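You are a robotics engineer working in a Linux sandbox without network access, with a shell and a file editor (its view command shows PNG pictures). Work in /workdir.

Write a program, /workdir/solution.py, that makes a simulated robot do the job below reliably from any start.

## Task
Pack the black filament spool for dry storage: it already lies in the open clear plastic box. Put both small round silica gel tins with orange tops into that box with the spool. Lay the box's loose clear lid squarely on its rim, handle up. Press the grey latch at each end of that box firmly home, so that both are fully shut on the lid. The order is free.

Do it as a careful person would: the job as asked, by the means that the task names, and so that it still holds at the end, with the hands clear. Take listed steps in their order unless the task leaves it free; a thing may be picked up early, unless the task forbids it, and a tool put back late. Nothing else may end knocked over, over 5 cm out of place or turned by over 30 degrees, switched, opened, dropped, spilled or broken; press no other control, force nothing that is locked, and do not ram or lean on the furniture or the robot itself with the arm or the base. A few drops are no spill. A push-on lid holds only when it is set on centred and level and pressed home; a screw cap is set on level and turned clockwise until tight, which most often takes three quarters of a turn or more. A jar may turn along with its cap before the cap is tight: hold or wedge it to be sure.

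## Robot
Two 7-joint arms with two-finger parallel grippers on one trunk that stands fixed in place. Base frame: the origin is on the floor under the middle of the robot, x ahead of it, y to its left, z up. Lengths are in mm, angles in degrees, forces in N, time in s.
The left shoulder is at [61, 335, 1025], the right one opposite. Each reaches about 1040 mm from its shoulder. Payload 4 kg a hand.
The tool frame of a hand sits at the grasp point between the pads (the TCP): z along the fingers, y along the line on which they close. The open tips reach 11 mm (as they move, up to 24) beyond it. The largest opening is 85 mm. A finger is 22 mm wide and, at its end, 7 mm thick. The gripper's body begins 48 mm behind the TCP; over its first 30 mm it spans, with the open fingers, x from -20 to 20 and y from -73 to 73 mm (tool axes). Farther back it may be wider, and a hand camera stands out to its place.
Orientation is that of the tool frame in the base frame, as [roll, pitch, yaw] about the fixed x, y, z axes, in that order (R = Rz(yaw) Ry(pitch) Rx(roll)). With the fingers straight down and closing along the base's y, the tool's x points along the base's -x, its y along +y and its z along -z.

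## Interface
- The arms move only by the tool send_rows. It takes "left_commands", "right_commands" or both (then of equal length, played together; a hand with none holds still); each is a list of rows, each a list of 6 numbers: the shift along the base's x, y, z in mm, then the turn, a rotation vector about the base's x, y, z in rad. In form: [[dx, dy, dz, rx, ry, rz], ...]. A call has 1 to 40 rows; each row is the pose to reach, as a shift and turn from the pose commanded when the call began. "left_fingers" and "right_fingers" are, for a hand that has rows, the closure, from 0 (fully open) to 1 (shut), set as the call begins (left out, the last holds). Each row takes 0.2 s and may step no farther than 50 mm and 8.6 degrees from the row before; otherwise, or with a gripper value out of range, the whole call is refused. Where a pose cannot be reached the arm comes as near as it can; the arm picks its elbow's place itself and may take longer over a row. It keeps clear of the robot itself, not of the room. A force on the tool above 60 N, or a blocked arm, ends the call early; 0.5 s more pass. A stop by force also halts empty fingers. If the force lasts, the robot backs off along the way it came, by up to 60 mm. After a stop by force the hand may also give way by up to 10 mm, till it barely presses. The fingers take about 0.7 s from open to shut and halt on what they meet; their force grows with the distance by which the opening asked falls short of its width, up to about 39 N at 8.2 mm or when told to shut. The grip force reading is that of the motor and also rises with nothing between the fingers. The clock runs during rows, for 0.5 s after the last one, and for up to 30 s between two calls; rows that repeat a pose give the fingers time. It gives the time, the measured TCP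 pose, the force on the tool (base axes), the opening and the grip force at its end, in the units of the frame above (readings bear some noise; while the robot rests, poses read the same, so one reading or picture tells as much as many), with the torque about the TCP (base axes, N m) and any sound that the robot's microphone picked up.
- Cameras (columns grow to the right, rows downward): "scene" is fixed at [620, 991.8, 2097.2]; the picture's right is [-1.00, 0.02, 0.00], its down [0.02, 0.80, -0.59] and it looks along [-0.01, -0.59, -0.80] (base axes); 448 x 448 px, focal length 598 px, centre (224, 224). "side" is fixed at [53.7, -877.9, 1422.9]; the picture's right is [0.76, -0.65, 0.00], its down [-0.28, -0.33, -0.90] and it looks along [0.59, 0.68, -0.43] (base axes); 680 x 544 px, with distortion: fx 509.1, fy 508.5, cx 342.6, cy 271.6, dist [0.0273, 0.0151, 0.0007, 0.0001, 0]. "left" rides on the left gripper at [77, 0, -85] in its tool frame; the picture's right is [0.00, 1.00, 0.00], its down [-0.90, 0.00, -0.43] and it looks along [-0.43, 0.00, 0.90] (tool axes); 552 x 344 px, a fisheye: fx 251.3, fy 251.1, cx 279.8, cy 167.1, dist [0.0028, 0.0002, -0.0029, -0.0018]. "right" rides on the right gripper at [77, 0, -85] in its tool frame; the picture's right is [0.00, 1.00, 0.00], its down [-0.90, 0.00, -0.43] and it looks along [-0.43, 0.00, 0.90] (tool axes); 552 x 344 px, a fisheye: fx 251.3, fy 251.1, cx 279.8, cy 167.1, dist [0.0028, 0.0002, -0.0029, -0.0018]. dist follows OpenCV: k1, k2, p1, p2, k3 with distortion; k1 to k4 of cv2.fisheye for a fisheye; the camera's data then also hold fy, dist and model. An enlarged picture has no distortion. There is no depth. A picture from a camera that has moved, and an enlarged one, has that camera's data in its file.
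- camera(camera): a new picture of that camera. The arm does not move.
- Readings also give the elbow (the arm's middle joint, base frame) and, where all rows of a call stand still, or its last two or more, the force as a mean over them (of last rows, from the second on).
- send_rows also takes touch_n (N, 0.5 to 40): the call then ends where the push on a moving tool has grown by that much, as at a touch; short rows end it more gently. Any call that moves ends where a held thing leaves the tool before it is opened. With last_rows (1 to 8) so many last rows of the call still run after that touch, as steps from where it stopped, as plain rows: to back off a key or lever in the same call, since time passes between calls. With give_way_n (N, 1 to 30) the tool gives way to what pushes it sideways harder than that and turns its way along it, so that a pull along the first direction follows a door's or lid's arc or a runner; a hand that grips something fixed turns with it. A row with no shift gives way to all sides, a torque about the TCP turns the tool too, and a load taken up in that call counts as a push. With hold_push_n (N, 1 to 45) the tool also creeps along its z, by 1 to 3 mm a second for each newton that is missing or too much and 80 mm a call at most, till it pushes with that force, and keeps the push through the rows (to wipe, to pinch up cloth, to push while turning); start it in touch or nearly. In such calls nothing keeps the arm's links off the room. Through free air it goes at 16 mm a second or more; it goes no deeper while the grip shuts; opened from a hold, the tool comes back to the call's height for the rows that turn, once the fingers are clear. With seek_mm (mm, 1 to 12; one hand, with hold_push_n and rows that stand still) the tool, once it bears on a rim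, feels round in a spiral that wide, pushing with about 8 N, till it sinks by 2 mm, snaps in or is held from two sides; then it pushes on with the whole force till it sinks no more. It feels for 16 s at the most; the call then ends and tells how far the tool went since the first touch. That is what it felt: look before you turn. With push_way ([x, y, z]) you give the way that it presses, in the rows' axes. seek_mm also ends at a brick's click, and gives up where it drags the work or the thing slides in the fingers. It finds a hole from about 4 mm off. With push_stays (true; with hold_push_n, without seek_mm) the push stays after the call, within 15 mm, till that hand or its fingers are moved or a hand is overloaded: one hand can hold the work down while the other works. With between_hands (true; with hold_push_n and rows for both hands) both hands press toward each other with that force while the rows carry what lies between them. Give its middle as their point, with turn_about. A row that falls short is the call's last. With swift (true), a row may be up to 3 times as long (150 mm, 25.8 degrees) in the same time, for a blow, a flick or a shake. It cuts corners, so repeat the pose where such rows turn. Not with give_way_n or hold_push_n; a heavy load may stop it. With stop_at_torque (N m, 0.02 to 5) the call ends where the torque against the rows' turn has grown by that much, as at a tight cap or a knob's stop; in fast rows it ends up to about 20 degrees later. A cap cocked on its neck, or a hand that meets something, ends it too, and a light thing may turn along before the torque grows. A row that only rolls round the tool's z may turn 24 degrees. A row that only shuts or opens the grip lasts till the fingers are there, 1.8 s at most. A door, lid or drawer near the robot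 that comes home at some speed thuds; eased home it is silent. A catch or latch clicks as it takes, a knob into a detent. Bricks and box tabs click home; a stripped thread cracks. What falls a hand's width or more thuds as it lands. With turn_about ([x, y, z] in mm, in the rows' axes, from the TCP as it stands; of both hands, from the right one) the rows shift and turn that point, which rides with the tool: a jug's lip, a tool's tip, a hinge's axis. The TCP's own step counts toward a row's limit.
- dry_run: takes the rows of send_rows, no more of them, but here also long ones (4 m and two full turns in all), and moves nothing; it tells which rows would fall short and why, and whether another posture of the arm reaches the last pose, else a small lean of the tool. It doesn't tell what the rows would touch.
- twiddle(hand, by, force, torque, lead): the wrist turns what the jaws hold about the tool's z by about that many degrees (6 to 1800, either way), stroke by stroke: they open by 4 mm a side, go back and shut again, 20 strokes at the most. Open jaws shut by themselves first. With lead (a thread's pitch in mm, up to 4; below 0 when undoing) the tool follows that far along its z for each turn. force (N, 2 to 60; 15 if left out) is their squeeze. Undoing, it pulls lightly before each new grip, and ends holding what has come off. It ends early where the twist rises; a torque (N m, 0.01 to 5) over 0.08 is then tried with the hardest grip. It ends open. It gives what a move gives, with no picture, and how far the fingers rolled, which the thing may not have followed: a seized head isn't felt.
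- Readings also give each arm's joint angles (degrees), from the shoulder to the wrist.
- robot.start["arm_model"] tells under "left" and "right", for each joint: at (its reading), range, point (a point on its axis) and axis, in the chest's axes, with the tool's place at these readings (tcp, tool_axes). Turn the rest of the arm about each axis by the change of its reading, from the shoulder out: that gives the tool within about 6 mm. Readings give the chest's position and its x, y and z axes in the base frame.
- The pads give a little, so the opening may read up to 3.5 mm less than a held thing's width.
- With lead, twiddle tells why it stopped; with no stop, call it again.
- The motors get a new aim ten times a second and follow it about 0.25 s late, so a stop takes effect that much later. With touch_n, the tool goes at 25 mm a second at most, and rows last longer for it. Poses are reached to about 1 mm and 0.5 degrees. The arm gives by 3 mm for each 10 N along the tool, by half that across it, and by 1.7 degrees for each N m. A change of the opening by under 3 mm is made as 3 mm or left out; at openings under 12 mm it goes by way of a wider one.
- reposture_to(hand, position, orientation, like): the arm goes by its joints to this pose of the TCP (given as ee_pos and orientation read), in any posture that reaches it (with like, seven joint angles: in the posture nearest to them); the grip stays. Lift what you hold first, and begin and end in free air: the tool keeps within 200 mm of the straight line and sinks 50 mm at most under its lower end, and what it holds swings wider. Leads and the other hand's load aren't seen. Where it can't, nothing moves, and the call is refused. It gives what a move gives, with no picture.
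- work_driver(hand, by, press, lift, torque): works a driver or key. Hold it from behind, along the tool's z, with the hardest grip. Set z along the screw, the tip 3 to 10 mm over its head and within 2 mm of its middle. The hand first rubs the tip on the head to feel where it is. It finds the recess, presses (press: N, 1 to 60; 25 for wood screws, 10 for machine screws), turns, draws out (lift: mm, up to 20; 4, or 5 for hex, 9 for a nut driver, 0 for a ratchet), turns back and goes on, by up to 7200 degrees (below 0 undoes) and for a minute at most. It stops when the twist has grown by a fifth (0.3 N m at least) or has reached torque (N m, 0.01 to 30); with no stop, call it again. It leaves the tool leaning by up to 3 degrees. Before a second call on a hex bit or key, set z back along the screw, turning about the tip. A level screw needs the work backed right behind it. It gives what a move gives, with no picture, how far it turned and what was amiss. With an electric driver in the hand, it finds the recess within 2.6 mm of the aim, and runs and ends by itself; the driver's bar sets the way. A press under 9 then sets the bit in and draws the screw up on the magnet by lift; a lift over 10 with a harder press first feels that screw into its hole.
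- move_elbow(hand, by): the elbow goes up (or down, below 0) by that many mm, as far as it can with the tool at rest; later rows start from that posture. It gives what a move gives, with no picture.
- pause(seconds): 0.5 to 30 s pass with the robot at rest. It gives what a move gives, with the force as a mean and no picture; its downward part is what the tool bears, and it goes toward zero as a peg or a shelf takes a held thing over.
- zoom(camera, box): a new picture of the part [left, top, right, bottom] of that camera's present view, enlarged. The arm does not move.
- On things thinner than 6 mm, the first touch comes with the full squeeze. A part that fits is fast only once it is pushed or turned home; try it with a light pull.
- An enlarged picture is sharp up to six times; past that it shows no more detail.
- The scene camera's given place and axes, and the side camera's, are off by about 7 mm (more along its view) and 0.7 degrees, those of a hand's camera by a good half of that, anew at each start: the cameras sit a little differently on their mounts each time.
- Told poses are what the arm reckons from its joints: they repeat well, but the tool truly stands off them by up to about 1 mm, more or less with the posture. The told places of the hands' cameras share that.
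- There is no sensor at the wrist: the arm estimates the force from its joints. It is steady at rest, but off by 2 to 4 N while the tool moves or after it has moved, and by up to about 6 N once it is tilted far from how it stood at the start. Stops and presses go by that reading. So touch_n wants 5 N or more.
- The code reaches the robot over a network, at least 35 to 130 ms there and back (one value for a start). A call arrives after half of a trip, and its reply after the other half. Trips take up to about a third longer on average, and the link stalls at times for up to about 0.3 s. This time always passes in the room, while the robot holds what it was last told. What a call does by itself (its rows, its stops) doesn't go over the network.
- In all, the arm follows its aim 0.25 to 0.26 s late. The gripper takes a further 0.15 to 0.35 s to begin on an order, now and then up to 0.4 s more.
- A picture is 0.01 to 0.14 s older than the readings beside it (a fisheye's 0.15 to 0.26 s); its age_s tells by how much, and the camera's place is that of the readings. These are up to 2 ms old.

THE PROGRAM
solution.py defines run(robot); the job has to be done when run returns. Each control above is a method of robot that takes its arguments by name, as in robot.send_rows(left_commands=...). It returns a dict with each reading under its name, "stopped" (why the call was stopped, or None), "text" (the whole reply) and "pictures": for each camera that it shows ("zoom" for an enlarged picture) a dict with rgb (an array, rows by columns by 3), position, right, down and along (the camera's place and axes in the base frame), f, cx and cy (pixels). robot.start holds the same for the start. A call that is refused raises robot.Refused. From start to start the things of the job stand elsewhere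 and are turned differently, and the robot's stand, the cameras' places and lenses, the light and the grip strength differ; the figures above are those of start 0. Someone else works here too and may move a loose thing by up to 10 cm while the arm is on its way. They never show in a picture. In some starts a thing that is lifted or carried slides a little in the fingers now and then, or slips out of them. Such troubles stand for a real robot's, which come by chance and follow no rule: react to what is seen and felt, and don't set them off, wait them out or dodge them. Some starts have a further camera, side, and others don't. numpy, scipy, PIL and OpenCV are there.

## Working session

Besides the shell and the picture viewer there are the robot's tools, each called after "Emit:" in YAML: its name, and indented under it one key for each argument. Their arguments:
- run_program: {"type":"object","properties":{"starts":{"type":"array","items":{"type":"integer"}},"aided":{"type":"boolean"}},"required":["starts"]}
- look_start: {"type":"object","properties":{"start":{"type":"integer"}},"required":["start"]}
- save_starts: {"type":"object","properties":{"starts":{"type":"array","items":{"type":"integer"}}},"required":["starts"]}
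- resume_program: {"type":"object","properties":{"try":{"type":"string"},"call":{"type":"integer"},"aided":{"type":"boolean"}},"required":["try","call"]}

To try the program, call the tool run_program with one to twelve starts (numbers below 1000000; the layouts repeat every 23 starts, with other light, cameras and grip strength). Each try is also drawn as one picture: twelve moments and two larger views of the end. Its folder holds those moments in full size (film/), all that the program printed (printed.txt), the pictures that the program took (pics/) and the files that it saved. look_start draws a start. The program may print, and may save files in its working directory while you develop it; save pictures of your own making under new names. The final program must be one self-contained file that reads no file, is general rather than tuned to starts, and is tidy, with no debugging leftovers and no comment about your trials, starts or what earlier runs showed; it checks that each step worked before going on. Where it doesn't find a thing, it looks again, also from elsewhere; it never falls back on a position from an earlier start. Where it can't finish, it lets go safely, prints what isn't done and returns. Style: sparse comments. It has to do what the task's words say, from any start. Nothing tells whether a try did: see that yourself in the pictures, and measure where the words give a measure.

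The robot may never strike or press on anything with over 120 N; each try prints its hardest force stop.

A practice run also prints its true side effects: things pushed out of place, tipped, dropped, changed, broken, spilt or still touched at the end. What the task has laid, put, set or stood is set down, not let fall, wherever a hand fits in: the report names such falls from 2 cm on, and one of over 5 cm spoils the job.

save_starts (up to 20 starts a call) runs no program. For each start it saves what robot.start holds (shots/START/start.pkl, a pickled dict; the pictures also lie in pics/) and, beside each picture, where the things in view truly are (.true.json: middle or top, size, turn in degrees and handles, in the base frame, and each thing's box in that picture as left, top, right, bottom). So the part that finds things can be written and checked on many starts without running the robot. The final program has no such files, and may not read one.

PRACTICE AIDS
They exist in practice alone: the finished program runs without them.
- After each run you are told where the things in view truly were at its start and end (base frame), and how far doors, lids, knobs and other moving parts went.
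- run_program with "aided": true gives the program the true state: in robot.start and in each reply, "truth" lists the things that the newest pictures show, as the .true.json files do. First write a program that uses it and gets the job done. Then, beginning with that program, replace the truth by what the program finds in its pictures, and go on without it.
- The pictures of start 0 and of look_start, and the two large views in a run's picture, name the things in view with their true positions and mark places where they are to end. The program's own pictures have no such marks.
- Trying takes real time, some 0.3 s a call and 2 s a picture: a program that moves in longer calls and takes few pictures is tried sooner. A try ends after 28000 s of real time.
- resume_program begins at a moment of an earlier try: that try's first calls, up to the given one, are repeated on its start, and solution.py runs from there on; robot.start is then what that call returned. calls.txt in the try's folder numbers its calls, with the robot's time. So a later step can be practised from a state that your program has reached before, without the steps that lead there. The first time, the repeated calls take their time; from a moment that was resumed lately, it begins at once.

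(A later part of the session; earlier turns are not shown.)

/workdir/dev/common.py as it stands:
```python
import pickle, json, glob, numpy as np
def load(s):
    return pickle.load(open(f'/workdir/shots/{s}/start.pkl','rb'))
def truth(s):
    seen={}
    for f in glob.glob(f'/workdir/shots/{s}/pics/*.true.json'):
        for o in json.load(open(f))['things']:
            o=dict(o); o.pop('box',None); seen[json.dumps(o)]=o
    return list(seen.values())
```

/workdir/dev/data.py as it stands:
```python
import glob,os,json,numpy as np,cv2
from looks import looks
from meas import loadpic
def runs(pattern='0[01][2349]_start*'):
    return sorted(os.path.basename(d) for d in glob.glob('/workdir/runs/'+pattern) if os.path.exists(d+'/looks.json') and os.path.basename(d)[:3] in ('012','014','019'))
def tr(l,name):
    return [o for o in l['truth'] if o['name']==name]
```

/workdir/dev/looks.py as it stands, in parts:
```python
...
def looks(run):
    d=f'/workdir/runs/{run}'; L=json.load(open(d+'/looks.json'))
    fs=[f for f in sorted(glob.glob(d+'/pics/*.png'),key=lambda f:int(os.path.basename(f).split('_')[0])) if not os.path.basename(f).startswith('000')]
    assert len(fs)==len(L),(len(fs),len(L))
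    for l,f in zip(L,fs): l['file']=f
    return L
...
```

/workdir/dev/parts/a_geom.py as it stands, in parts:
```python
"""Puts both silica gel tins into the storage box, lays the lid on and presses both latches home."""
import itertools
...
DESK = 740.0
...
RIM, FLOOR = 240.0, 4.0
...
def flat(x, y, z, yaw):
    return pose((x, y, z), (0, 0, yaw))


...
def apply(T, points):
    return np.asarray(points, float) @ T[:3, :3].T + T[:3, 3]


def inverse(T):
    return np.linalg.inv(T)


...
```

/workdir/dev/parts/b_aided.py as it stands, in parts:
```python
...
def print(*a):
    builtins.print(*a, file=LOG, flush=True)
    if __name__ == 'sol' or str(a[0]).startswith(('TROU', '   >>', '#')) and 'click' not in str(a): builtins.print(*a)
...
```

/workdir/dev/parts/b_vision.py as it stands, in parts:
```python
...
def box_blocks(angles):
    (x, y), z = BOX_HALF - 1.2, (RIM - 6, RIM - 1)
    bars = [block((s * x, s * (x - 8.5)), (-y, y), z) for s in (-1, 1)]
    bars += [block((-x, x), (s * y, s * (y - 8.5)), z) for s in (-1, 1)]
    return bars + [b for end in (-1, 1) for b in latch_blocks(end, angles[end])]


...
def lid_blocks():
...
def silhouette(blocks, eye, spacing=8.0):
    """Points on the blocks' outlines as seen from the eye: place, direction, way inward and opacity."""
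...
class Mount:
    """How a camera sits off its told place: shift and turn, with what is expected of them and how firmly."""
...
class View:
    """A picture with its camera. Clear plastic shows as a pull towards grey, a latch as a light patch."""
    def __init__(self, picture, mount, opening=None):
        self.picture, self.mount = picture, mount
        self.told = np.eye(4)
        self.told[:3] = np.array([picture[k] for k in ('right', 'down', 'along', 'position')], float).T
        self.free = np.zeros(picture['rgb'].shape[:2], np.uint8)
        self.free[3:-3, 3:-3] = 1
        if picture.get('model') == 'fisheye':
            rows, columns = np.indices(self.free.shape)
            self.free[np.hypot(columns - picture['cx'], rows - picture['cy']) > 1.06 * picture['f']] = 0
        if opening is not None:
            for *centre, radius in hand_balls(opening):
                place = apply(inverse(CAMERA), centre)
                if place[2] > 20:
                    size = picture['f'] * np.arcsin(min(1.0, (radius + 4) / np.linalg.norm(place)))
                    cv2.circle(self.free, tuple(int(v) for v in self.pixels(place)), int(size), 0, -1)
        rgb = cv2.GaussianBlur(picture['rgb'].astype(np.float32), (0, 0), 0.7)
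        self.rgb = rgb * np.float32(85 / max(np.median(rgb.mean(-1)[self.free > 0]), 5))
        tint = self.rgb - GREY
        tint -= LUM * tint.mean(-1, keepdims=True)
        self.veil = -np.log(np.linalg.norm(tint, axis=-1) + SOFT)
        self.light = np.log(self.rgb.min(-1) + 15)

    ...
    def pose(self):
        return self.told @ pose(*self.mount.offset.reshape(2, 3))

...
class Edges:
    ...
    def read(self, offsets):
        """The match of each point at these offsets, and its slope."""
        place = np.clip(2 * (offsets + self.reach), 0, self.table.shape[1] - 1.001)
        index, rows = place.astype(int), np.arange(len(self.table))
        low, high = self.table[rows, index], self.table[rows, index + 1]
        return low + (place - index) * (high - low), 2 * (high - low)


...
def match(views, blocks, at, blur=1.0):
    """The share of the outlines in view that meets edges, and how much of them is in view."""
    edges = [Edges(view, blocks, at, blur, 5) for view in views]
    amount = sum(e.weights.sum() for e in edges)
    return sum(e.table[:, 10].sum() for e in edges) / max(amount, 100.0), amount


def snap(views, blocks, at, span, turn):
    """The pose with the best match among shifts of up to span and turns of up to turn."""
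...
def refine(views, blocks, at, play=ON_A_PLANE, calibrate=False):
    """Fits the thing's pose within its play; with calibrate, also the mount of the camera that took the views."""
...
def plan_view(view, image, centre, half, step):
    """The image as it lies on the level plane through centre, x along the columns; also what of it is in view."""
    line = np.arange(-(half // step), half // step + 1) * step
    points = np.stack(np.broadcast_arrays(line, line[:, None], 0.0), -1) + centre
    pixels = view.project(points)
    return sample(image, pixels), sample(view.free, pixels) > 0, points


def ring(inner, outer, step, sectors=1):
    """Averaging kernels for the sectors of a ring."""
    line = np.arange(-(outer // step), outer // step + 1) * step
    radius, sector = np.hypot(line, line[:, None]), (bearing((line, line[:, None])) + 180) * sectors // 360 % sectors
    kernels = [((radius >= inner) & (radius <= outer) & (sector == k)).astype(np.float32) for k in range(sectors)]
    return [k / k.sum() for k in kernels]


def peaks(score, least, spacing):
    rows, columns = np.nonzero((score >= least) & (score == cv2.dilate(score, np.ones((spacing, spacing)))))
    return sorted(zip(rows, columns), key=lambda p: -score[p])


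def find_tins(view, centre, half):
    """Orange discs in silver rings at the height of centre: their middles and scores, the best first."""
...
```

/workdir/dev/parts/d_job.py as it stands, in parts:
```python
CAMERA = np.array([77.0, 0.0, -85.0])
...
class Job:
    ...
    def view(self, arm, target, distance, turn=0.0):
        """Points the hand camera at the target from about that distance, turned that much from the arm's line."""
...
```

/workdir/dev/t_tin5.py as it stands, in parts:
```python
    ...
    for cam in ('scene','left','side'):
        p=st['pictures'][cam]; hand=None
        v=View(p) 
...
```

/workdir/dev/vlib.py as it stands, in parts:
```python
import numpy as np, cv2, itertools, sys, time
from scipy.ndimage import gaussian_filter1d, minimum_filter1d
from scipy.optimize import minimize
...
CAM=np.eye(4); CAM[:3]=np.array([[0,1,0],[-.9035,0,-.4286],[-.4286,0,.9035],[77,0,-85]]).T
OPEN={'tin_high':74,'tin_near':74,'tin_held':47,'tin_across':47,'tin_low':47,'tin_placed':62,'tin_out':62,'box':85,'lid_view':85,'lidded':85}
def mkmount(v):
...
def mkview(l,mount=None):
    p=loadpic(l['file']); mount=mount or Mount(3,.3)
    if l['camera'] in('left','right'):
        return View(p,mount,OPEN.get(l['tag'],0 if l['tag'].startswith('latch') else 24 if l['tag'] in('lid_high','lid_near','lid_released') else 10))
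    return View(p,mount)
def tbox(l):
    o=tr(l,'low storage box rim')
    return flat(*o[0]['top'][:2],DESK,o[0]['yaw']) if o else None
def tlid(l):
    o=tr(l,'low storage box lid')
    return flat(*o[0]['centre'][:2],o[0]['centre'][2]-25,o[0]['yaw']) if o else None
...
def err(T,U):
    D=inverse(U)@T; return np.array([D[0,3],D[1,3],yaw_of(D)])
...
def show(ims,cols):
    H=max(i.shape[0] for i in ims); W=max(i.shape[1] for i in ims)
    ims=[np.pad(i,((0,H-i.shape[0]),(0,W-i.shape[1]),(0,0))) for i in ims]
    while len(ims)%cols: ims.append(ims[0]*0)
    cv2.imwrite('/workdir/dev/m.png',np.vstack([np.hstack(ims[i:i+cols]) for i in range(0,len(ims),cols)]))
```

View /workdir/dev/m.png

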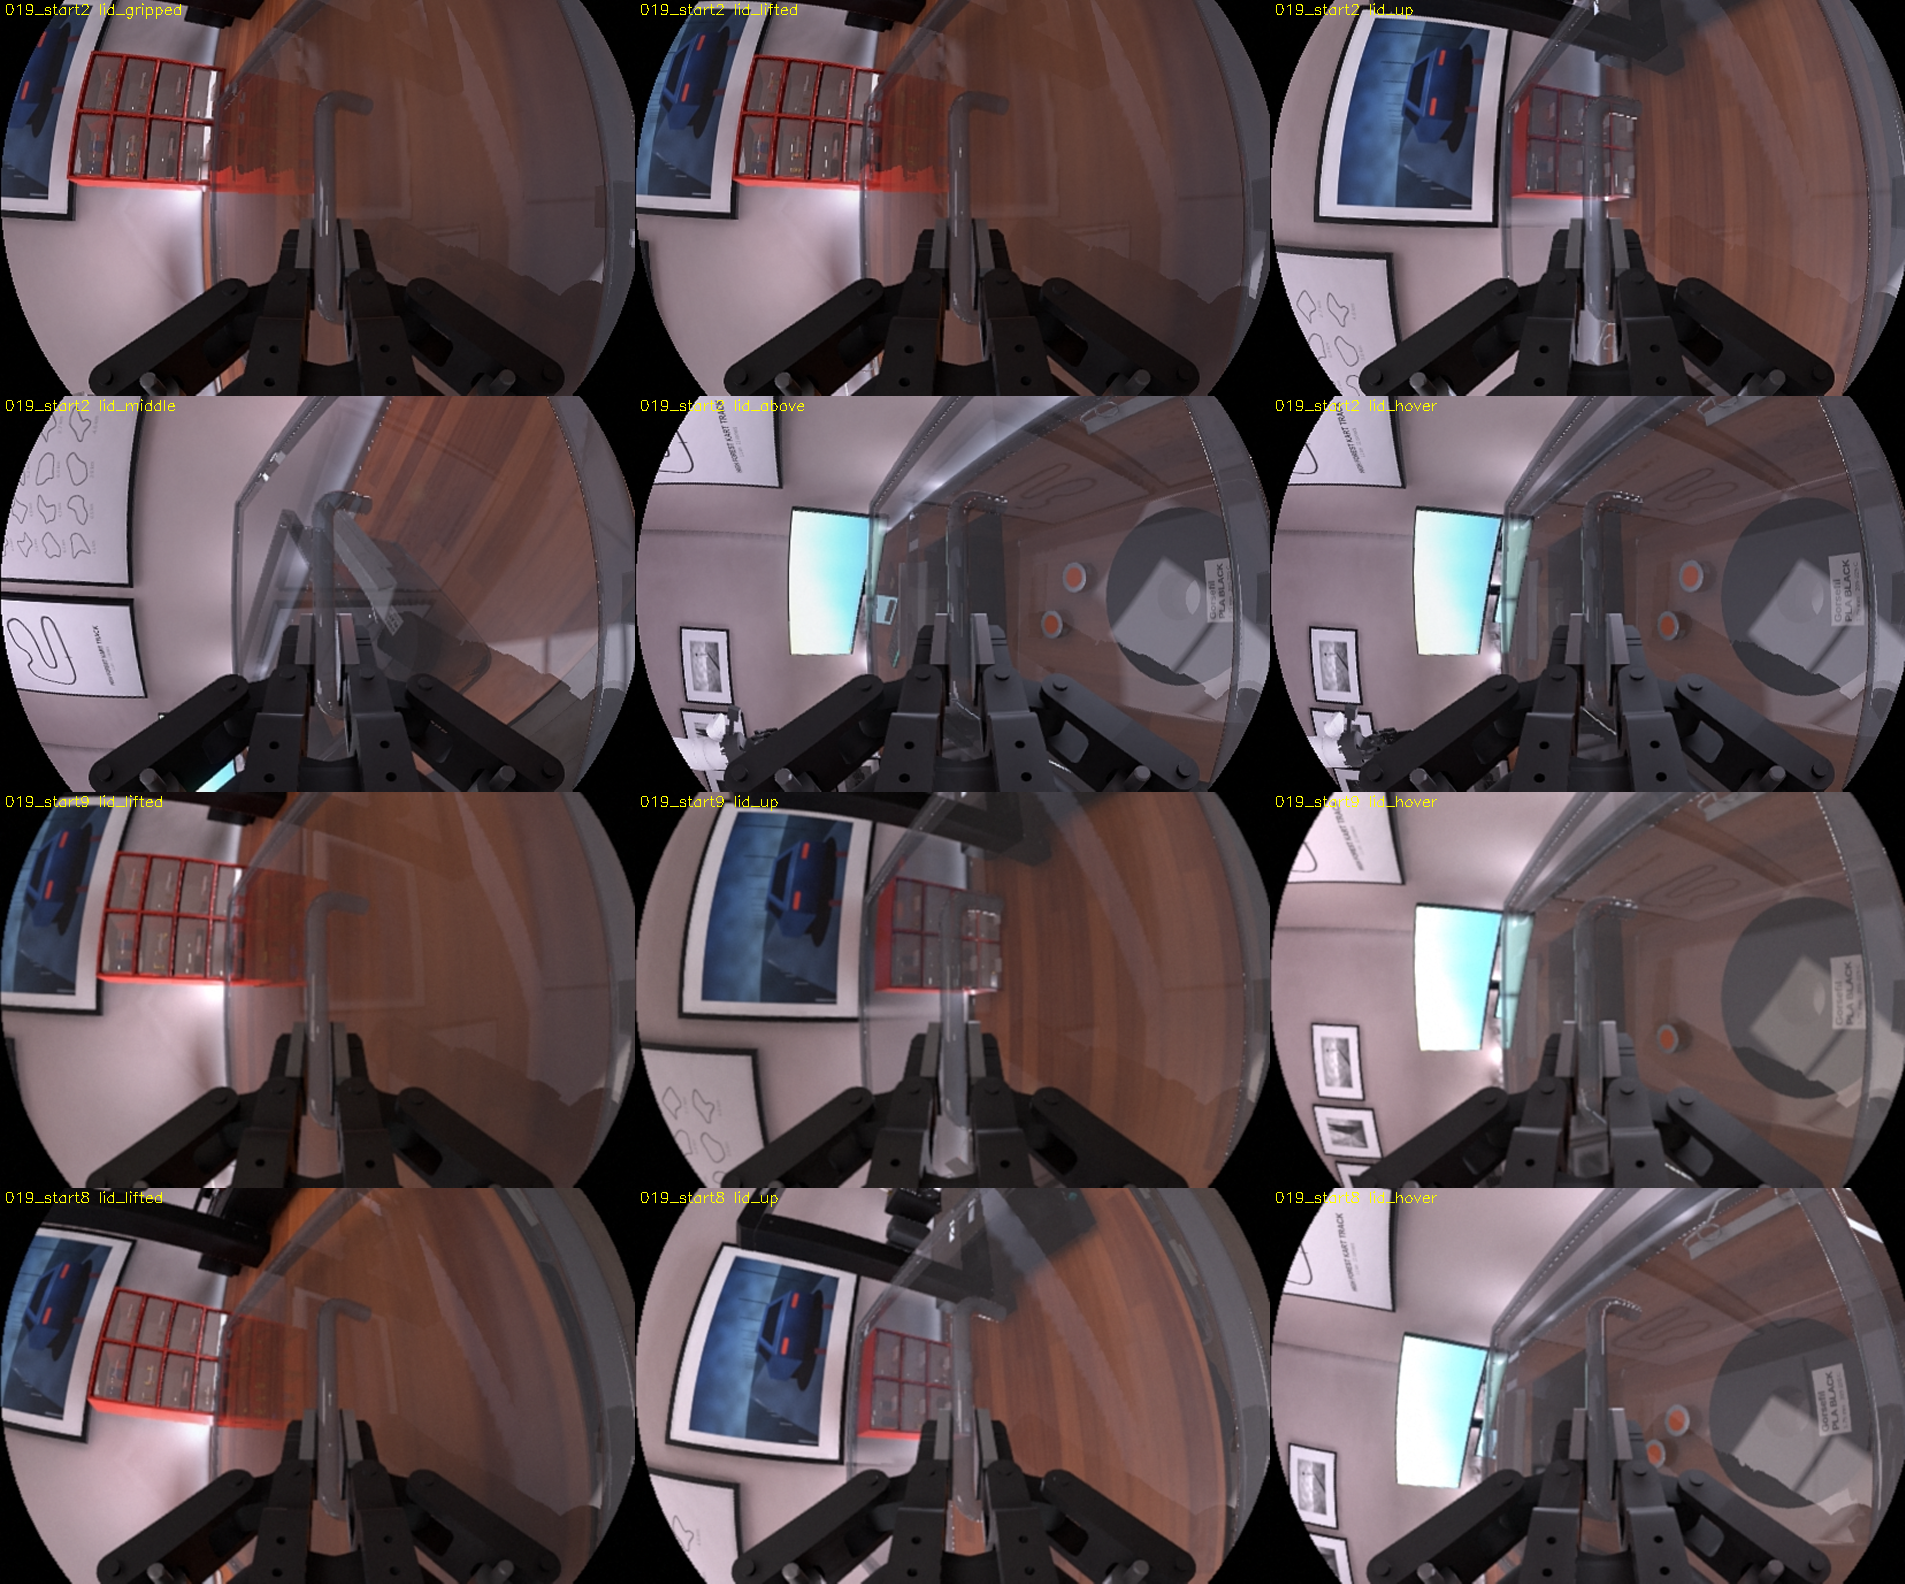

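```bash
cd /workdir/dev; cat > t_c0.py <<'E'
from vlib import *
from common import *
ims=[]
for s in (0,2,4,9,10,11,13,16,19,24,27,30):
    p=load(s)['pictures']['scene']; im=p['rgb'][:,:,::-1].copy(); im=cv2.resize(im,None,fx=470/max(im.shape),fy=470/max(im.shape)); cv2.putText(im,'%d %s'%(s,p['rgb'].shape),(4,14),0,.5,(0,255,255),1); ims.append(im)
show(ims,4)
print({k for s in range(32) for k in load(s)['pictures']['scene']}, [np.round(load(s)['pictures']['scene']['position']).tolist() for s in range(23)])
E
python3 t_c0.py
```

```text
{'rgb', 'f', 'right', 'cx', 'cy', 'along', 'position', 'down', 'age_s'} [[620.0, 992.0, 2097.0], [596.0, 761.0, 1790.0], [37.0, 1310.0, 2156.0], [328.0, 585.0, 1894.0], [1218.0, -373.0, 2071.0], [267.0, 833.0, 1737.0], [783.0, 732.0, 1838.0], [670.0, 723.0, 1830.0], [736.0, 713.0, 1869.0], [937.0, -782.0, 1810.0], [394.0, 1210.0, 1848.0], [-170.0, 1201.0, 1939.0], [631.0, 726.0, 1827.0], [750.0, 1118.0, 1970.0], [766.0, -363.0, 1824.0], [467.0, 989.0, 2046.0], [823.0, -803.0, 1824.0], [803.0, 1029.0, 2002.0], [909.0, 623.0, 1924.0], [1006.0, 797.0, 2161.0], [631.0, 794.0, 1667.0], [960.0, 1256.0, 2240.0], [592.0, 707.0, 1845.0]]
```

View /workdir/dev/m.png

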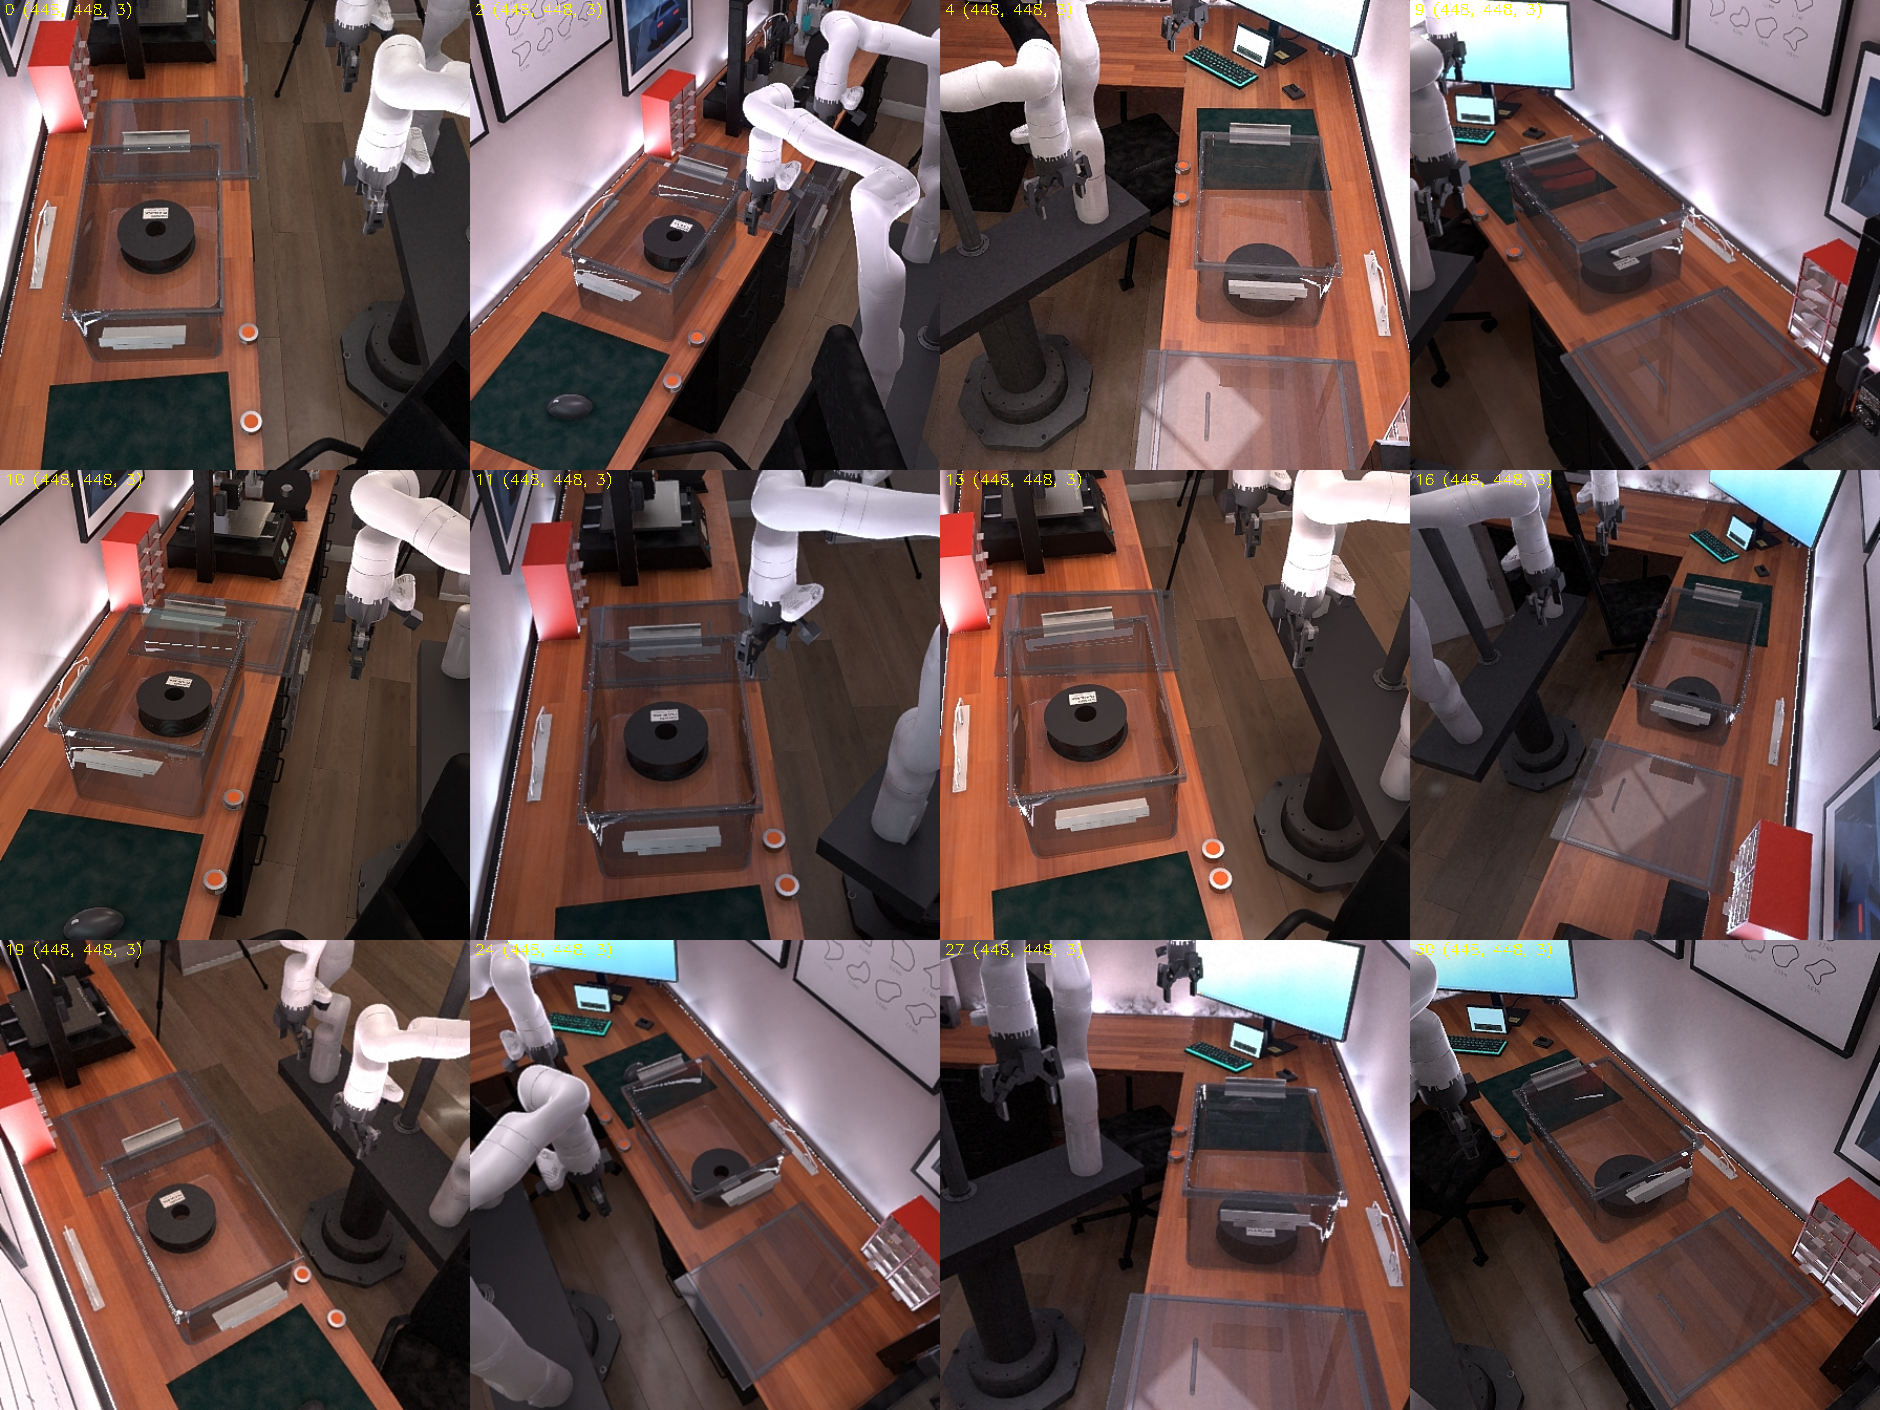

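```bash
cd /workdir/dev; python3 - <<'E'
s=open('parts/b_vision.py').read()
a=s.index('def ring(')
s=s[:a]+'''def search(view, blocks, z, level, centre, half):
    """Likely poses at height z of a thing that is much alike at both ends and has its main outline at that level."""
    step, size, fields = 4.0, 85, []
    centre = np.array([*centre[:2], level])
    for image in (view.veil, view.light):
        plan, free, points = plan_view(view, image, centre, half + size * step, step)
        slope = np.stack(np.gradient(cv2.GaussianBlur(plan, (0, 0), 0.8))[::-1], -1)
        fields.append(slope / np.hypot(np.linalg.norm(slope, axis=-1, keepdims=True), 0.1) * minimum_filter(free, 5)[..., None])
    fields, eye, yaws, scores = np.concatenate(fields, -1).astype(np.float32), view.pose[:3, 3], range(0, 180, 2), []
    for yaw in yaws:
        at = flat(*centre[:2], z, yaw)
        edge, _, inward, opaque = silhouette(blocks, apply(inverse(at), eye))
        rays = apply(at, [edge, edge + inward]) - eye
        edge, inner = ((eye + rays * (level - eye[2]) / rays[..., 2:] - centre) / step)[..., :2]
        columns, rows = np.clip(np.rint(edge).astype(int) + size, 0, 2 * size).T
        kernel = np.zeros((2 * size + 1, 2 * size + 1, 2, 2), np.float32)
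        np.add.at(kernel, (rows, columns, opaque.astype(int)),
                  (inner - edge) / np.linalg.norm(inner - edge, axis=1, keepdims=True) * (1 + opaque[:, None]))
        scores.append(cv2.matchTemplate(fields, kernel.reshape(len(kernel), -1, 4), cv2.TM_CCORR))
    best, points = np.argmax(scores, 0), points[size:-size, size:-size]
    return [flat(*points[p][:2], z, yaws[best[p]]) for p in peaks(np.max(scores, 0), 0, 9)[:5]]


'''+s[a:]
open('parts/b_vision.py','w').write(s)
s=open('parts/a_geom.py').read().replace('gaussian_filter1d, minimum_filter1d','gaussian_filter1d, minimum_filter, minimum_filter1d'); open('parts/a_geom.py','w').write(s)
E
cat > t_c1.py <<'E'
from vlib import *
from common import *
def e2(T,U):
    e=err(T,U); e[2]=(e[2]+90)%180-90; return e
bl=box_blocks({-1:70,1:70})
for s in range(int(sys.argv[1]),32,2):
    st=load(s); B=tbox({'truth':truth(s)}); out=[]
    for cam in ('scene','side'):
        v=View(st['pictures'][cam],Mount(7,.7)); t=time.time()
        C=search(v,bl,DESK,DESK+RIM,(650,100),550); t=time.time()-t
        C=[refine([v],bl,snap([v],bl,c,12,2)) for c in C]; m=[match([v],bl,c)[0] for c in C]; k=np.argmax(m)
        good=[np.linalg.norm(e2(c,B)[:2])<45 for c in C]
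        out.append('%s %d %.2f %s wrong %.2f t%.1f'%(cam,k,m[k],e2(C[k],B).round(0),max([0]+[x for x,g in zip(m,good) if not g]),t))
    print(s,' | '.join(out),flush=True)
E
export OMP_NUM_THREADS=1; (python3 t_c1.py 0 > o0.txt &  python3 t_c1.py 1 > o1.txt; wait); sort -n o0.txt o1.txt
```

```text
0 scene 0 0.66 [-8. 22.  0.] wrong 0.31 t1.8 | side 0 0.43 [-11.   6.   0.] wrong 0.27 t1.8
1 scene 0 0.63 [-4.  7.  0.] wrong 0.34 t1.9 | side 0 0.52 [ 2.  1. -0.] wrong 0.21 t1.8
2 scene 0 0.55 [-12.  23.  -0.] wrong 0.32 t1.9 | side 0 0.60 [  0. -10.  -0.] wrong 0.35 t1.8
3 scene 0 0.79 [-0.  3. -0.] wrong 0.46 t1.8 | side 0 0.54 [11.  9. -0.] wrong 0.33 t1.8
4 scene 0 0.72 [-6. 13.  0.] wrong 0.40 t1.8 | side 1 0.20 [-148. -505.  -87.] wrong 0.20 t1.8
5 scene 0 0.71 [-12. -17.  -0.] wrong 0.34 t1.8 | side 0 0.51 [-15.  -6.   1.] wrong 0.31 t1.8
6 scene 0 0.48 [14.  6.  0.] wrong 0.28 t1.9 | side 0 0.37 [ 6. -3. -1.] wrong 0.23 t1.9
7 scene 0 0.60 [-8.  6.  0.] wrong 0.31 t1.8 | side 1 0.32 [58. 95. -2.] wrong 0.32 t1.8
8 scene 0 0.54 [ 1. -5. -0.] wrong 0.27 t1.9 | side 0 0.38 [ 9. 19.  1.] wrong 0.25 t1.9
9 scene 0 0.67 [-18.   7.   0.] wrong 0.34 t1.8 | side 0 0.35 [16. 12.  1.] wrong 0.17 t1.8
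10 scene 0 0.67 [13. -5.  0.] wrong 0.42 t1.8 | side 0 0.36 [-5.  9.  0.] wrong 0.24 t1.7
11 scene 0 0.63 [-1. 25.  0.] wrong 0.31 t1.8 | side 0 0.43 [-5. 36.  0.] wrong 0.27 t1.8
12 scene 0 0.66 [-3. -9.  0.] wrong 0.35 t1.8 | side 0 0.15 [ -92. -436.   88.] wrong 0.15 t1.9
13 scene 0 0.53 [ 9. -3. -0.] wrong 0.30 t1.7 | side 0 0.40 [-4. 21.  1.] wrong 0.24 t1.8
14 scene 0 0.70 [-10. -22.  -0.] wrong 0.32 t1.8 | side 0 0.45 [ 0. 33.  0.] wrong 0.27 t1.8
15 scene 0 0.55 [ 2. 29.  0.] wrong 0.31 t1.7 | side 0 0.43 [ 8. 16. -1.] wrong 0.20 t1.7
16 scene 0 0.69 [ -8. -19.  -0.] wrong 0.40 t1.8 | side 0 0.18 [-215.  148.  -82.] wrong 0.18 t1.7
17 scene 0 0.47 [16. 12.  1.] wrong 0.23 t1.7 | side 0 0.37 [ -0. -13.   3.] wrong 0.16 t1.8
18 scene 0 0.61 [ 1. -8.  0.] wrong 0.29 t1.7 | side 0 0.46 [-6. -8. -0.] wrong 0.28 t1.7
19 scene 0 0.53 [-3. 22.  0.] wrong 0.35 t1.8 | side 0 0.59 [-5.  3. -0.] wrong 0.29 t1.8
20 scene 0 0.56 [-9.  3. -0.] wrong 0.31 t1.8 | side 3 0.23 [-272.  432.  -84.] wrong 0.23 t1.7
21 scene 0 0.59 [12. 15. -0.] wrong 0.36 t1.8 | side 0 0.46 [-4. -8. -0.] wrong 0.29 t1.8
22 scene 0 0.53 [-6. 11.  0.] wrong 0.32 t1.8 | side 0 0.55 [ 6.  7. -0.] wrong 0.26 t1.7
23 scene 0 0.70 [-22.  12.  -0.] wrong 0.43 t1.8 | side 1 0.35 [-25. -28.  -2.] wrong 0.26 t1.8
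24 scene 0 0.73 [ 6.  4. -1.] wrong 0.43 t1.7 | side 1 0.21 [ 55. 375.  72.] wrong 0.21 t1.8
25 scene 0 0.58 [-3.  6.  1.] wrong 0.29 t1.8 | side 0 0.56 [4. 6. 0.] wrong 0.28 t1.8
26 scene 0 0.63 [-3.  9. -1.] wrong 0.31 t1.7 | side 0 0.48 [-28.   2.  -0.] wrong 0.29 t1.7
27 scene 0 0.75 [-4. -6.  0.] wrong 0.31 t1.7 | side 0 0.37 [-41.   6.   0.] wrong 0.12 t1.8
28 scene 0 0.73 [ 9. -7.  1.] wrong 0.36 t1.8 | side 0 0.45 [-0. 34.  0.] wrong 0.18 t1.9
29 scene 0 0.44 [-12.  18.   0.] wrong 0.28 t1.8 | side 0 0.57 [ -8. -11.  -1.] wrong 0.24 t1.7
30 scene 0 0.69 [-1. -8. -0.] wrong 0.27 t1.9 | side 0 0.58 [ 2. -9.  0.] wrong 0.38 t1.9
31 scene 0 0.56 [ 0.  4. -1.] wrong 0.37 t1.8 | side 0 0.41 [-8. 14. -1.] wrong 0.33 t1.8
```

```bash
cd /workdir/dev; cat > t_c2.py <<'E'
from vlib import *
from common import *
def e2(T,U):
    e=err(T,U); e[2]=(e[2]+90)%180-90; return e
bl=lid_blocks()
def find(v,centre,half,T):
    C=search(v,bl[3:],DESK,DESK+18,centre,half)
    C=[refine([v],bl[3:],snap([v],bl[3:],c,12,2)) for c in C]; M=[match([v],bl[3:],c) for c in C]; m=[a*min(1,b/450) for a,b in M]
    if not C: return '-'
    k=np.argmax(m); good=[np.linalg.norm(e2(c,T)[:2])<55 for c in C]
    h=[match([v],bl[:3],C[k]@flat(0,0,0,f))[0] for f in ((0,180) if abs(err(C[k],T)[2])<90 else (180,0))]
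    return '%s%d %.2f/%d h%.2f %.2f w%.2f'%('OK' if good[k] else 'XX',k,m[k],M[k][1],*h,max([0]+[x for x,g in zip(m,good) if not g]))
if sys.argv[1]=='s':
  for s in range(0,26):
    st=load(s); T=tlid({'truth':truth(s)}); B=tbox({'truth':truth(s)})
    print(s,' | '.join(cam+' '+find(View(st['pictures'][cam],Mount(7,.7),85 if cam=='right' else None),B[:2,3],650,T) for cam in ('scene','side','right')),flush=True)
else:
  for run in runs():
    L=[l for l in looks(run) if tlid(l) is not None]; B=tbox([l for l in looks(run) if tbox(l) is not None][0])
    print(run,' | '.join(l['tag']+l['camera'][0]+' '+find(mkview(l),B[:2,3] if l['tag']=='box' else tlid(l)[:2,3]+(60,-50),650 if l['tag']=='box' else 250,tlid(l)) for l in [l for l in L if l['tag']=='box'][:1]+[l for l in L if l['tag']=='lid_view'][:2]),flush=True)
E
export OMP_NUM_THREADS=1; (python3 t_c2.py s > o0.txt &  python3 t_c2.py r > o1.txt; wait); cat o0.txt o1.txt
```

```text
0 scene OK0 0.47/385 h0.11 -0.01 w0.33 | side OK0 0.39/553 h0.09 -0.00 w0.18 | right XX1 0.29/367 h0.04 -0.00 w0.29
1 scene OK0 0.50/367 h0.09 -0.01 w0.28 | side OK0 0.43/563 h0.11 -0.01 w0.19 | right OK1 0.32/361 h0.05 0.00 w0.24
2 scene OK0 0.25/313 h0.04 -0.00 w0.23 | side OK0 0.47/398 h0.17 0.00 w0.35 | right OK0 0.35/354 h0.05 -0.00 w0.26
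3 scene OK0 0.37/367 h0.11 0.00 w0.29 | side OK0 0.46/556 h0.16 0.03 w0.22 | right OK0 0.35/352 h0.09 0.00 w0.22
4 scene OK1 0.38/380 h0.05 -0.02 w0.30 | side OK0 0.29/411 h0.09 0.00 w0.22 | right OK0 0.43/295 h0.16 -0.00 w0.23
5 scene XX0 0.40/372 h-0.02 -0.01 w0.40 | side OK0 0.48/541 h0.12 0.01 w0.25 | right OK0 0.42/353 h0.06 0.00 w0.29
6 scene OK0 0.29/364 h0.10 0.00 w0.26 | side OK0 0.38/516 h0.04 -0.01 w0.17 | right OK0 0.39/346 h0.11 0.00 w0.29
7 scene OK0 0.42/390 h0.11 0.01 w0.30 | side XX1 0.30/455 h0.00 -0.13 w0.30 | right OK0 0.39/352 h0.04 -0.00 w0.26
8 scene OK0 0.55/396 h0.12 -0.00 w0.29 | side OK0 0.45/549 h0.03 -0.00 w0.24 | right OK0 0.46/384 h0.15 0.00 w0.29
9 scene OK0 0.45/521 h0.14 -0.01 w0.37 | side XX0 0.37/426 h-0.03 -0.01 w0.37 | right OK0 0.41/273 h0.17 -0.01 w0.26
10 scene OK0 0.40/334 h0.07 0.01 w0.30 | side OK0 0.23/421 h0.10 -0.01 w0.23 | right OK0 0.27/326 h0.00 0.02 w0.26
11 scene XX0 0.37/504 h-0.03 0.03 w0.37 | side OK0 0.49/556 h0.13 0.01 w0.25 | right OK0 0.50/356 h0.17 0.00 w0.33
12 scene OK0 0.52/381 h0.12 0.01 w0.30 | side OK0 0.24/568 h0.07 0.02 w0.19 | right OK0 0.39/350 h0.07 0.00 w0.27
13 scene OK0 0.37/381 h0.01 -0.01 w0.30 | side OK0 0.35/514 h0.00 -0.00 w0.16 | right OK0 0.44/376 h0.02 0.00 w0.25
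14 scene OK0 0.47/500 h0.12 0.01 w0.22 | side OK0 0.39/522 h0.09 0.00 w0.27 | right OK0 0.51/350 h0.18 -0.00 w0.33
15 scene OK0 0.34/386 h0.11 0.01 w0.28 | side OK0 0.38/563 h0.11 -0.01 w0.17 | right OK2 0.33/351 h0.08 0.00 w0.26
16 scene OK0 0.48/467 h0.17 0.01 w0.25 | side OK0 0.42/453 h0.07 -0.01 w0.19 | right OK1 0.32/353 h0.05 -0.00 w0.26
17 scene OK0 0.37/394 h0.09 -0.02 w0.31 | side OK0 0.30/478 h0.07 -0.01 w0.24 | right OK0 0.36/342 h0.08 0.00 w0.28
18 scene OK0 0.40/334 h0.07 0.00 w0.23 | side OK0 0.37/566 h0.08 0.00 w0.18 | right OK0 0.41/330 h0.12 0.00 w0.30
19 scene OK0 0.39/368 h0.08 -0.01 w0.24 | side OK0 0.29/331 h0.09 -0.01 w0.27 | right OK0 0.38/352 h0.05 -0.00 w0.27
20 scene OK0 0.43/372 h0.06 -0.03 w0.31 | side OK2 0.30/569 h0.02 -0.00 w0.19 | right OK0 0.39/344 h0.10 0.00 w0.26
21 scene OK0 0.41/331 h0.01 -0.01 w0.22 | side OK0 0.30/409 h0.02 -0.01 w0.25 | right OK0 0.33/360 h0.04 -0.00 w0.26
22 scene OK0 0.46/385 h0.13 -0.00 w0.32 | side OK0 0.47/466 h0.12 -0.01 w0.24 | right OK0 0.34/359 h0.04 -0.00 w0.26
23 scene OK0 0.37/319 h0.10 -0.00 w0.36 | side OK0 0.34/543 h0.06 -0.00 w0.18 | right XX0 0.32/352 h0.05 0.00 w0.32
24 scene OK0 0.47/476 h0.07 -0.00 w0.24 | side OK0 0.40/564 h0.11 0.00 w0.18 | right OK0 0.34/371 h0.04 0.01 w0.27
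25 scene OK0 0.44/377 h0.09 -0.01 w0.29 | side OK0 0.44/412 h0.13 -0.01 w0.30 | right OK2 0.30/352 h0.05 0.00 w0.24
012_start1 boxl XX2 0.32/459 h0.00 0.00 w0.32 | lid_viewr OK0 0.51/507 h0.18 -0.02 w0.33 | lid_viewr OK0 0.54/505 h0.15 -0.01 w0.39
012_start2 boxl XX1 0.28/439 h0.02 0.00 w0.28 | lid_viewr OK0 0.52/515 h0.17 -0.01 w0.32 | lid_viewr OK0 0.54/508 h0.16 -0.01 w0.38
012_start3 boxl XX1 0.28/462 h0.00 -0.01 w0.28 | lid_viewr OK0 0.61/504 h0.17 -0.00 w0.32 | lid_viewr OK0 0.61/509 h0.17 -0.00 w0.33
012_start4 boxl XX4 0.28/466 h0.01 -0.00 w0.28 | lid_viewl OK0 0.58/532 h0.16 -0.00 w0.32 | lid_viewl OK0 0.62/506 h0.16 0.03 w0.34
012_start5 boxl OK0 0.31/321 h0.07 0.00 w0.26 | lid_viewr OK0 0.62/516 h0.17 -0.01 w0.34 | lid_viewr OK0 0.62/507 h0.18 -0.01 w0.37
012_start6 boxl XX2 0.31/452 h-0.00 0.01 w0.31 | lid_viewr OK0 0.68/516 h0.19 -0.02 w0.32 | lid_viewr OK0 0.67/508 h0.18 -0.02 w0.40
014_start10 boxl OK0 0.34/360 h0.08 0.03 w0.33 | lid_viewr OK0 0.68/500 h0.16 -0.01 w0.29 | lid_viewr OK0 0.63/532 h0.14 -0.01 w0.31
014_start11 boxl XX2 0.28/465 h0.01 -0.00 w0.28 | lid_viewl OK0 0.45/531 h0.12 0.00 w0.28 | lid_viewl OK0 0.50/505 h0.12 0.03 w0.30
014_start12 boxl XX1 0.30/451 h-0.00 0.03 w0.30 | lid_viewr OK0 0.58/517 h0.18 -0.02 w0.33 | lid_viewr OK0 0.58/510 h0.17 -0.01 w0.35
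014_start13 boxl OK0 0.25/335 h0.01 0.01 w0.25 | lid_viewr OK0 0.53/503 h0.14 0.00 w0.29 | lid_viewr OK0 0.54/519 h0.15 -0.01 w0.33
014_start14 boxl XX2 0.29/464 h-0.00 0.01 w0.29 | lid_viewl OK0 0.45/534 h-0.07 -0.01 w0.28 | lid_viewl OK0 0.50/509 h-0.04 -0.03 w0.34
014_start7 boxl XX4 0.31/458 h-0.00 0.00 w0.31 | lid_viewr OK0 0.59/505 h0.18 -0.01 w0.34 | lid_viewr OK0 0.61/507 h0.18 -0.01 w0.36
014_start8 boxl XX1 0.31/465 h0.00 0.00 w0.31 | lid_viewr OK0 0.63/502 h0.18 -0.01 w0.34 | lid_viewr OK0 0.65/513 h0.18 -0.02 w0.36
014_start9 boxl XX2 0.27/504 h0.02 0.00 w0.27 | lid_viewl OK0 0.54/527 h0.14 0.01 w0.30 | lid_viewl OK0 0.61/509 h0.16 0.03 w0.35
019_start11 boxl XX2 0.27/465 h-0.00 0.01 w0.27 | lid_viewl OK0 0.44/531 h0.12 0.00 w0.27
019_start12 boxl XX3 0.30/467 h0.00 0.00 w0.30 | lid_viewr OK0 0.58/516 h0.18 -0.02 w0.34
019_start14 boxl XX3 0.29/465 h-0.01 0.01 w0.29 | lid_viewl OK0 0.44/533 h0.15 0.00 w0.31
019_start2 boxl XX3 0.28/439 h0.02 0.00 w0.28 | lid_viewr OK0 0.55/515 h0.16 -0.01 w0.32
019_start8 boxl XX3 0.31/465 h0.00 0.00 w0.31 | lid_viewr OK0 0.65/502 h0.18 -0.02 w0.34
019_start9 boxl XX4 0.27/503 h0.02 0.00 w0.27 | lid_viewl OK0 0.54/527 h0.14 0.00 w0.31
```

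```bash
cd /workdir/dev; python3 - <<'E'
from vlib import *
for run in ('014_start13',):
    for l in looks(run)[:14]:
        v=mkview(l); H=v.told@inverse(CAMERA)
        print(l['tag'],H[:3,3].round(),[o['centre'] for o in tr(l,'silica gel tin')])
E
grep -n -i -E "left the tool|TROU" ../runs/01[2-9]*/printed.txt | cut -c1-170 | head -30
cat > t_tin6.py <<'E'
from vlib import *
import pickle
ims=[]; tp=[]
for run in runs():
    L=looks(run); B=tbox([l for l in L if tbox(l) is not None][0])
    for l in L:
        if l['tag'] not in('box','tin_high','tin_out','lid_view') or run[:3]=='012': continue
        v=mkview(l); T=[np.array(o['centre']) for o in tr(l,'silica gel tin')]
        for p,sc in find_tins(v,np.array([*B[:2,3],763.]),600):
            d=min([999]+[np.linalg.norm((p-q)[:2]) for q in T])
            if (d>25 and sc>0.13) or (d<25 and sc<0.2):
                im=np.clip(plan_view(v,v.rgb,p,49,1)[0],0,255).astype(np.uint8)[:,:,::-1].copy(); cv2.putText(im,'%s%.2f'%('X' if d>25 else '',sc),(2,12),0,.4,(0,255,255),1); ims.append(im)
            if d<25: tp.append(sc)
print(len(ims),len(tp),np.percentile(tp,[1,5,50]))
show(ims[:126],18)
E
python3 t_tin6.py
```

```text
box [ 681.  271. 1176.] [[530.0, 500.0, 751.0], [530.0, 430.0, 751.0]]
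box [ 608.   68. 1231.] [[530.0, 500.0, 751.0], [530.0, 430.0, 751.0]]
box [ 645.  178. 1260.] [[530.0, 500.0, 751.0], [530.0, 430.0, 751.0]]
tin_high [ 528.  496. 1080.] [[530.0, 500.0, 751.0], [530.0, 430.0, 751.0]]
tin_near [528. 496. 839.] [[530.0, 500.0, 751.0], [530.0, 430.0, 751.0]]
tin_held [528. 496. 783.] [[529.0, 500.0, 765.0], [530.0, 430.0, 751.0]]
tin_across [ 676.  225. 1050.] [[678.0, 230.0, 1033.0], [530.0, 430.0, 751.0]]
tin_low [741. 290. 797.] [[743.0, 294.0, 780.0], [530.0, 430.0, 751.0]]
tin_placed [725. 273. 863.] [[750.0, 301.0, 755.0], [530.0, 430.0, 751.0]]
tin_out [ 668.  217. 1081.] [[750.0, 301.0, 755.0], [530.0, 430.0, 751.0]]
tin_high [ 526.  428. 1081.] [[750.0, 301.0, 755.0], [530.0, 430.0, 751.0]]
tin_near [527. 428. 839.] [[750.0, 301.0, 755.0], [530.0, 430.0, 751.0]]
tin_high [ 526.  430. 1080.] [[750.0, 301.0, 755.0], [567.0, 380.0, 751.0]]
tin_high [ 510.  413. 1079.] [[750.0, 301.0, 755.0], [567.0, 380.0, 751.0]]
../runs/012_start2/printed.txt:47:   >> 129.0 stopped in row 9 (right hand): the held thing left the tool; the commanded pose is now the measured one ['stopped in row 9 (
../runs/012_start2/printed.txt:48:TROUBLE the right arm stopped short: stopped in row 9 (right hand): the held thing left the tool; the commanded pose is now the measured
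../runs/014_start12/printed.txt:1:   >> 137.4 ['stopped in row 6 (right hand): the held thing left the tool; the commanded pose is now t
../runs/014_start12/printed.txt:2:TROUBLE the right arm stopped short: stopped in row 6 (right hand): the held thing left the tool; the commanded pose is now the measured
../runs/014_start12/printed.txt:3:TROUBLE the right arm stopped short: out of reach
../runs/014_start12/printed.txt:4:TROUBLE the right arm stopped short: out of reach
../runs/014_start12/printed.txt:5:   >> 193.9 ['stopped in row 10 (right hand): the held thing left the tool; the commanded pose is now 
../runs/014_start12/printed.txt:6:TROUBLE the right arm stopped short: stopped in row 10 (right hand): the held thing left the tool; the commanded pose is now the measure
../runs/014_start12/printed.txt:7:   >> 227.1 ['heard: thud, thud', 'stopped in row 9 (right hand): the held thing left the tool; the co
../runs/014_start12/printed.txt:8:TROUBLE the right arm stopped short: stopped in row 9 (right hand): the held thing left the tool; the commanded pose is now the measured
../runs/014_start13/printed.txt:2:TROUBLE missed the tin
../runs/014_start13/printed.txt:3:TROUBLE the tin was moved
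../runs/014_start14/printed.txt:2:   >> 86.1 ['heard: thud, thud', 'stopped in row 11 (left hand): the held thing left the tool; the co
../runs/014_start14/printed.txt:3:TROUBLE the left arm stopped short: stopped in row 11 (left hand): the held thing left the tool; the commanded pose is now the measured 
../runs/014_start14/printed.txt:4:TROUBLE no way to reach a tin
../runs/014_start14/printed.txt:5:TROUBLE no way to reach a tin
../runs/014_start14/printed.txt:6:TROUBLE no way to reach a tin
../runs/014_start14/printed.txt:7:TROUBLE no way to reach a tin
../runs/014_start14/printed.txt:8:   >> 143.6 ['stopped in row 5 (left hand): the held thing left the tool; the commanded pose is now th
../runs/014_start14/printed.txt:9:TROUBLE the left arm stopped short: stopped in row 5 (left hand): the held thing left the tool; the commanded pose is now the measured o
../runs/014_start9/printed.txt:1:   >> 137.9 ['stopped in row 18 (left hand): the held thing left the tool; the commanded pose is now t
../runs/014_start9/printed.txt:2:TROUBLE the left arm stopped short: stopped in row 18 (left hand): the held thing left the tool; the commanded pose is now the measured o
../runs/014_start9/printed.txt:3:TROUBLE the lid is out of reach
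../runs/014_start9/printed.txt:4:TROUBLE the lid is out of reach
../runs/014_start9/printed.txt:5:TROUBLE the lid is out of reach
../runs/014_start9/printed.txt:6:TROUBLE the lid is out of reach
../runs/018_start13/printed.txt:18:    raise Trouble(f"the {self.side} arm stopped short: {reply['stopped'] or 'out of reach'}")
../runs/018_start13/printed.txt:19:<run_path>.Trouble: the right arm stopped short: stopped in row 4 (right hand): the force on the tool passed its limit at 60 N (the rea
../runs/019_start11/printed.txt:1:TROUBLE not in the box yet
../runs/019_start14/printed.txt:1:TROUBLE the right arm could not change its posture: it found no way there; nothing moved
38 234 [0.1  0.21 0.38]
```

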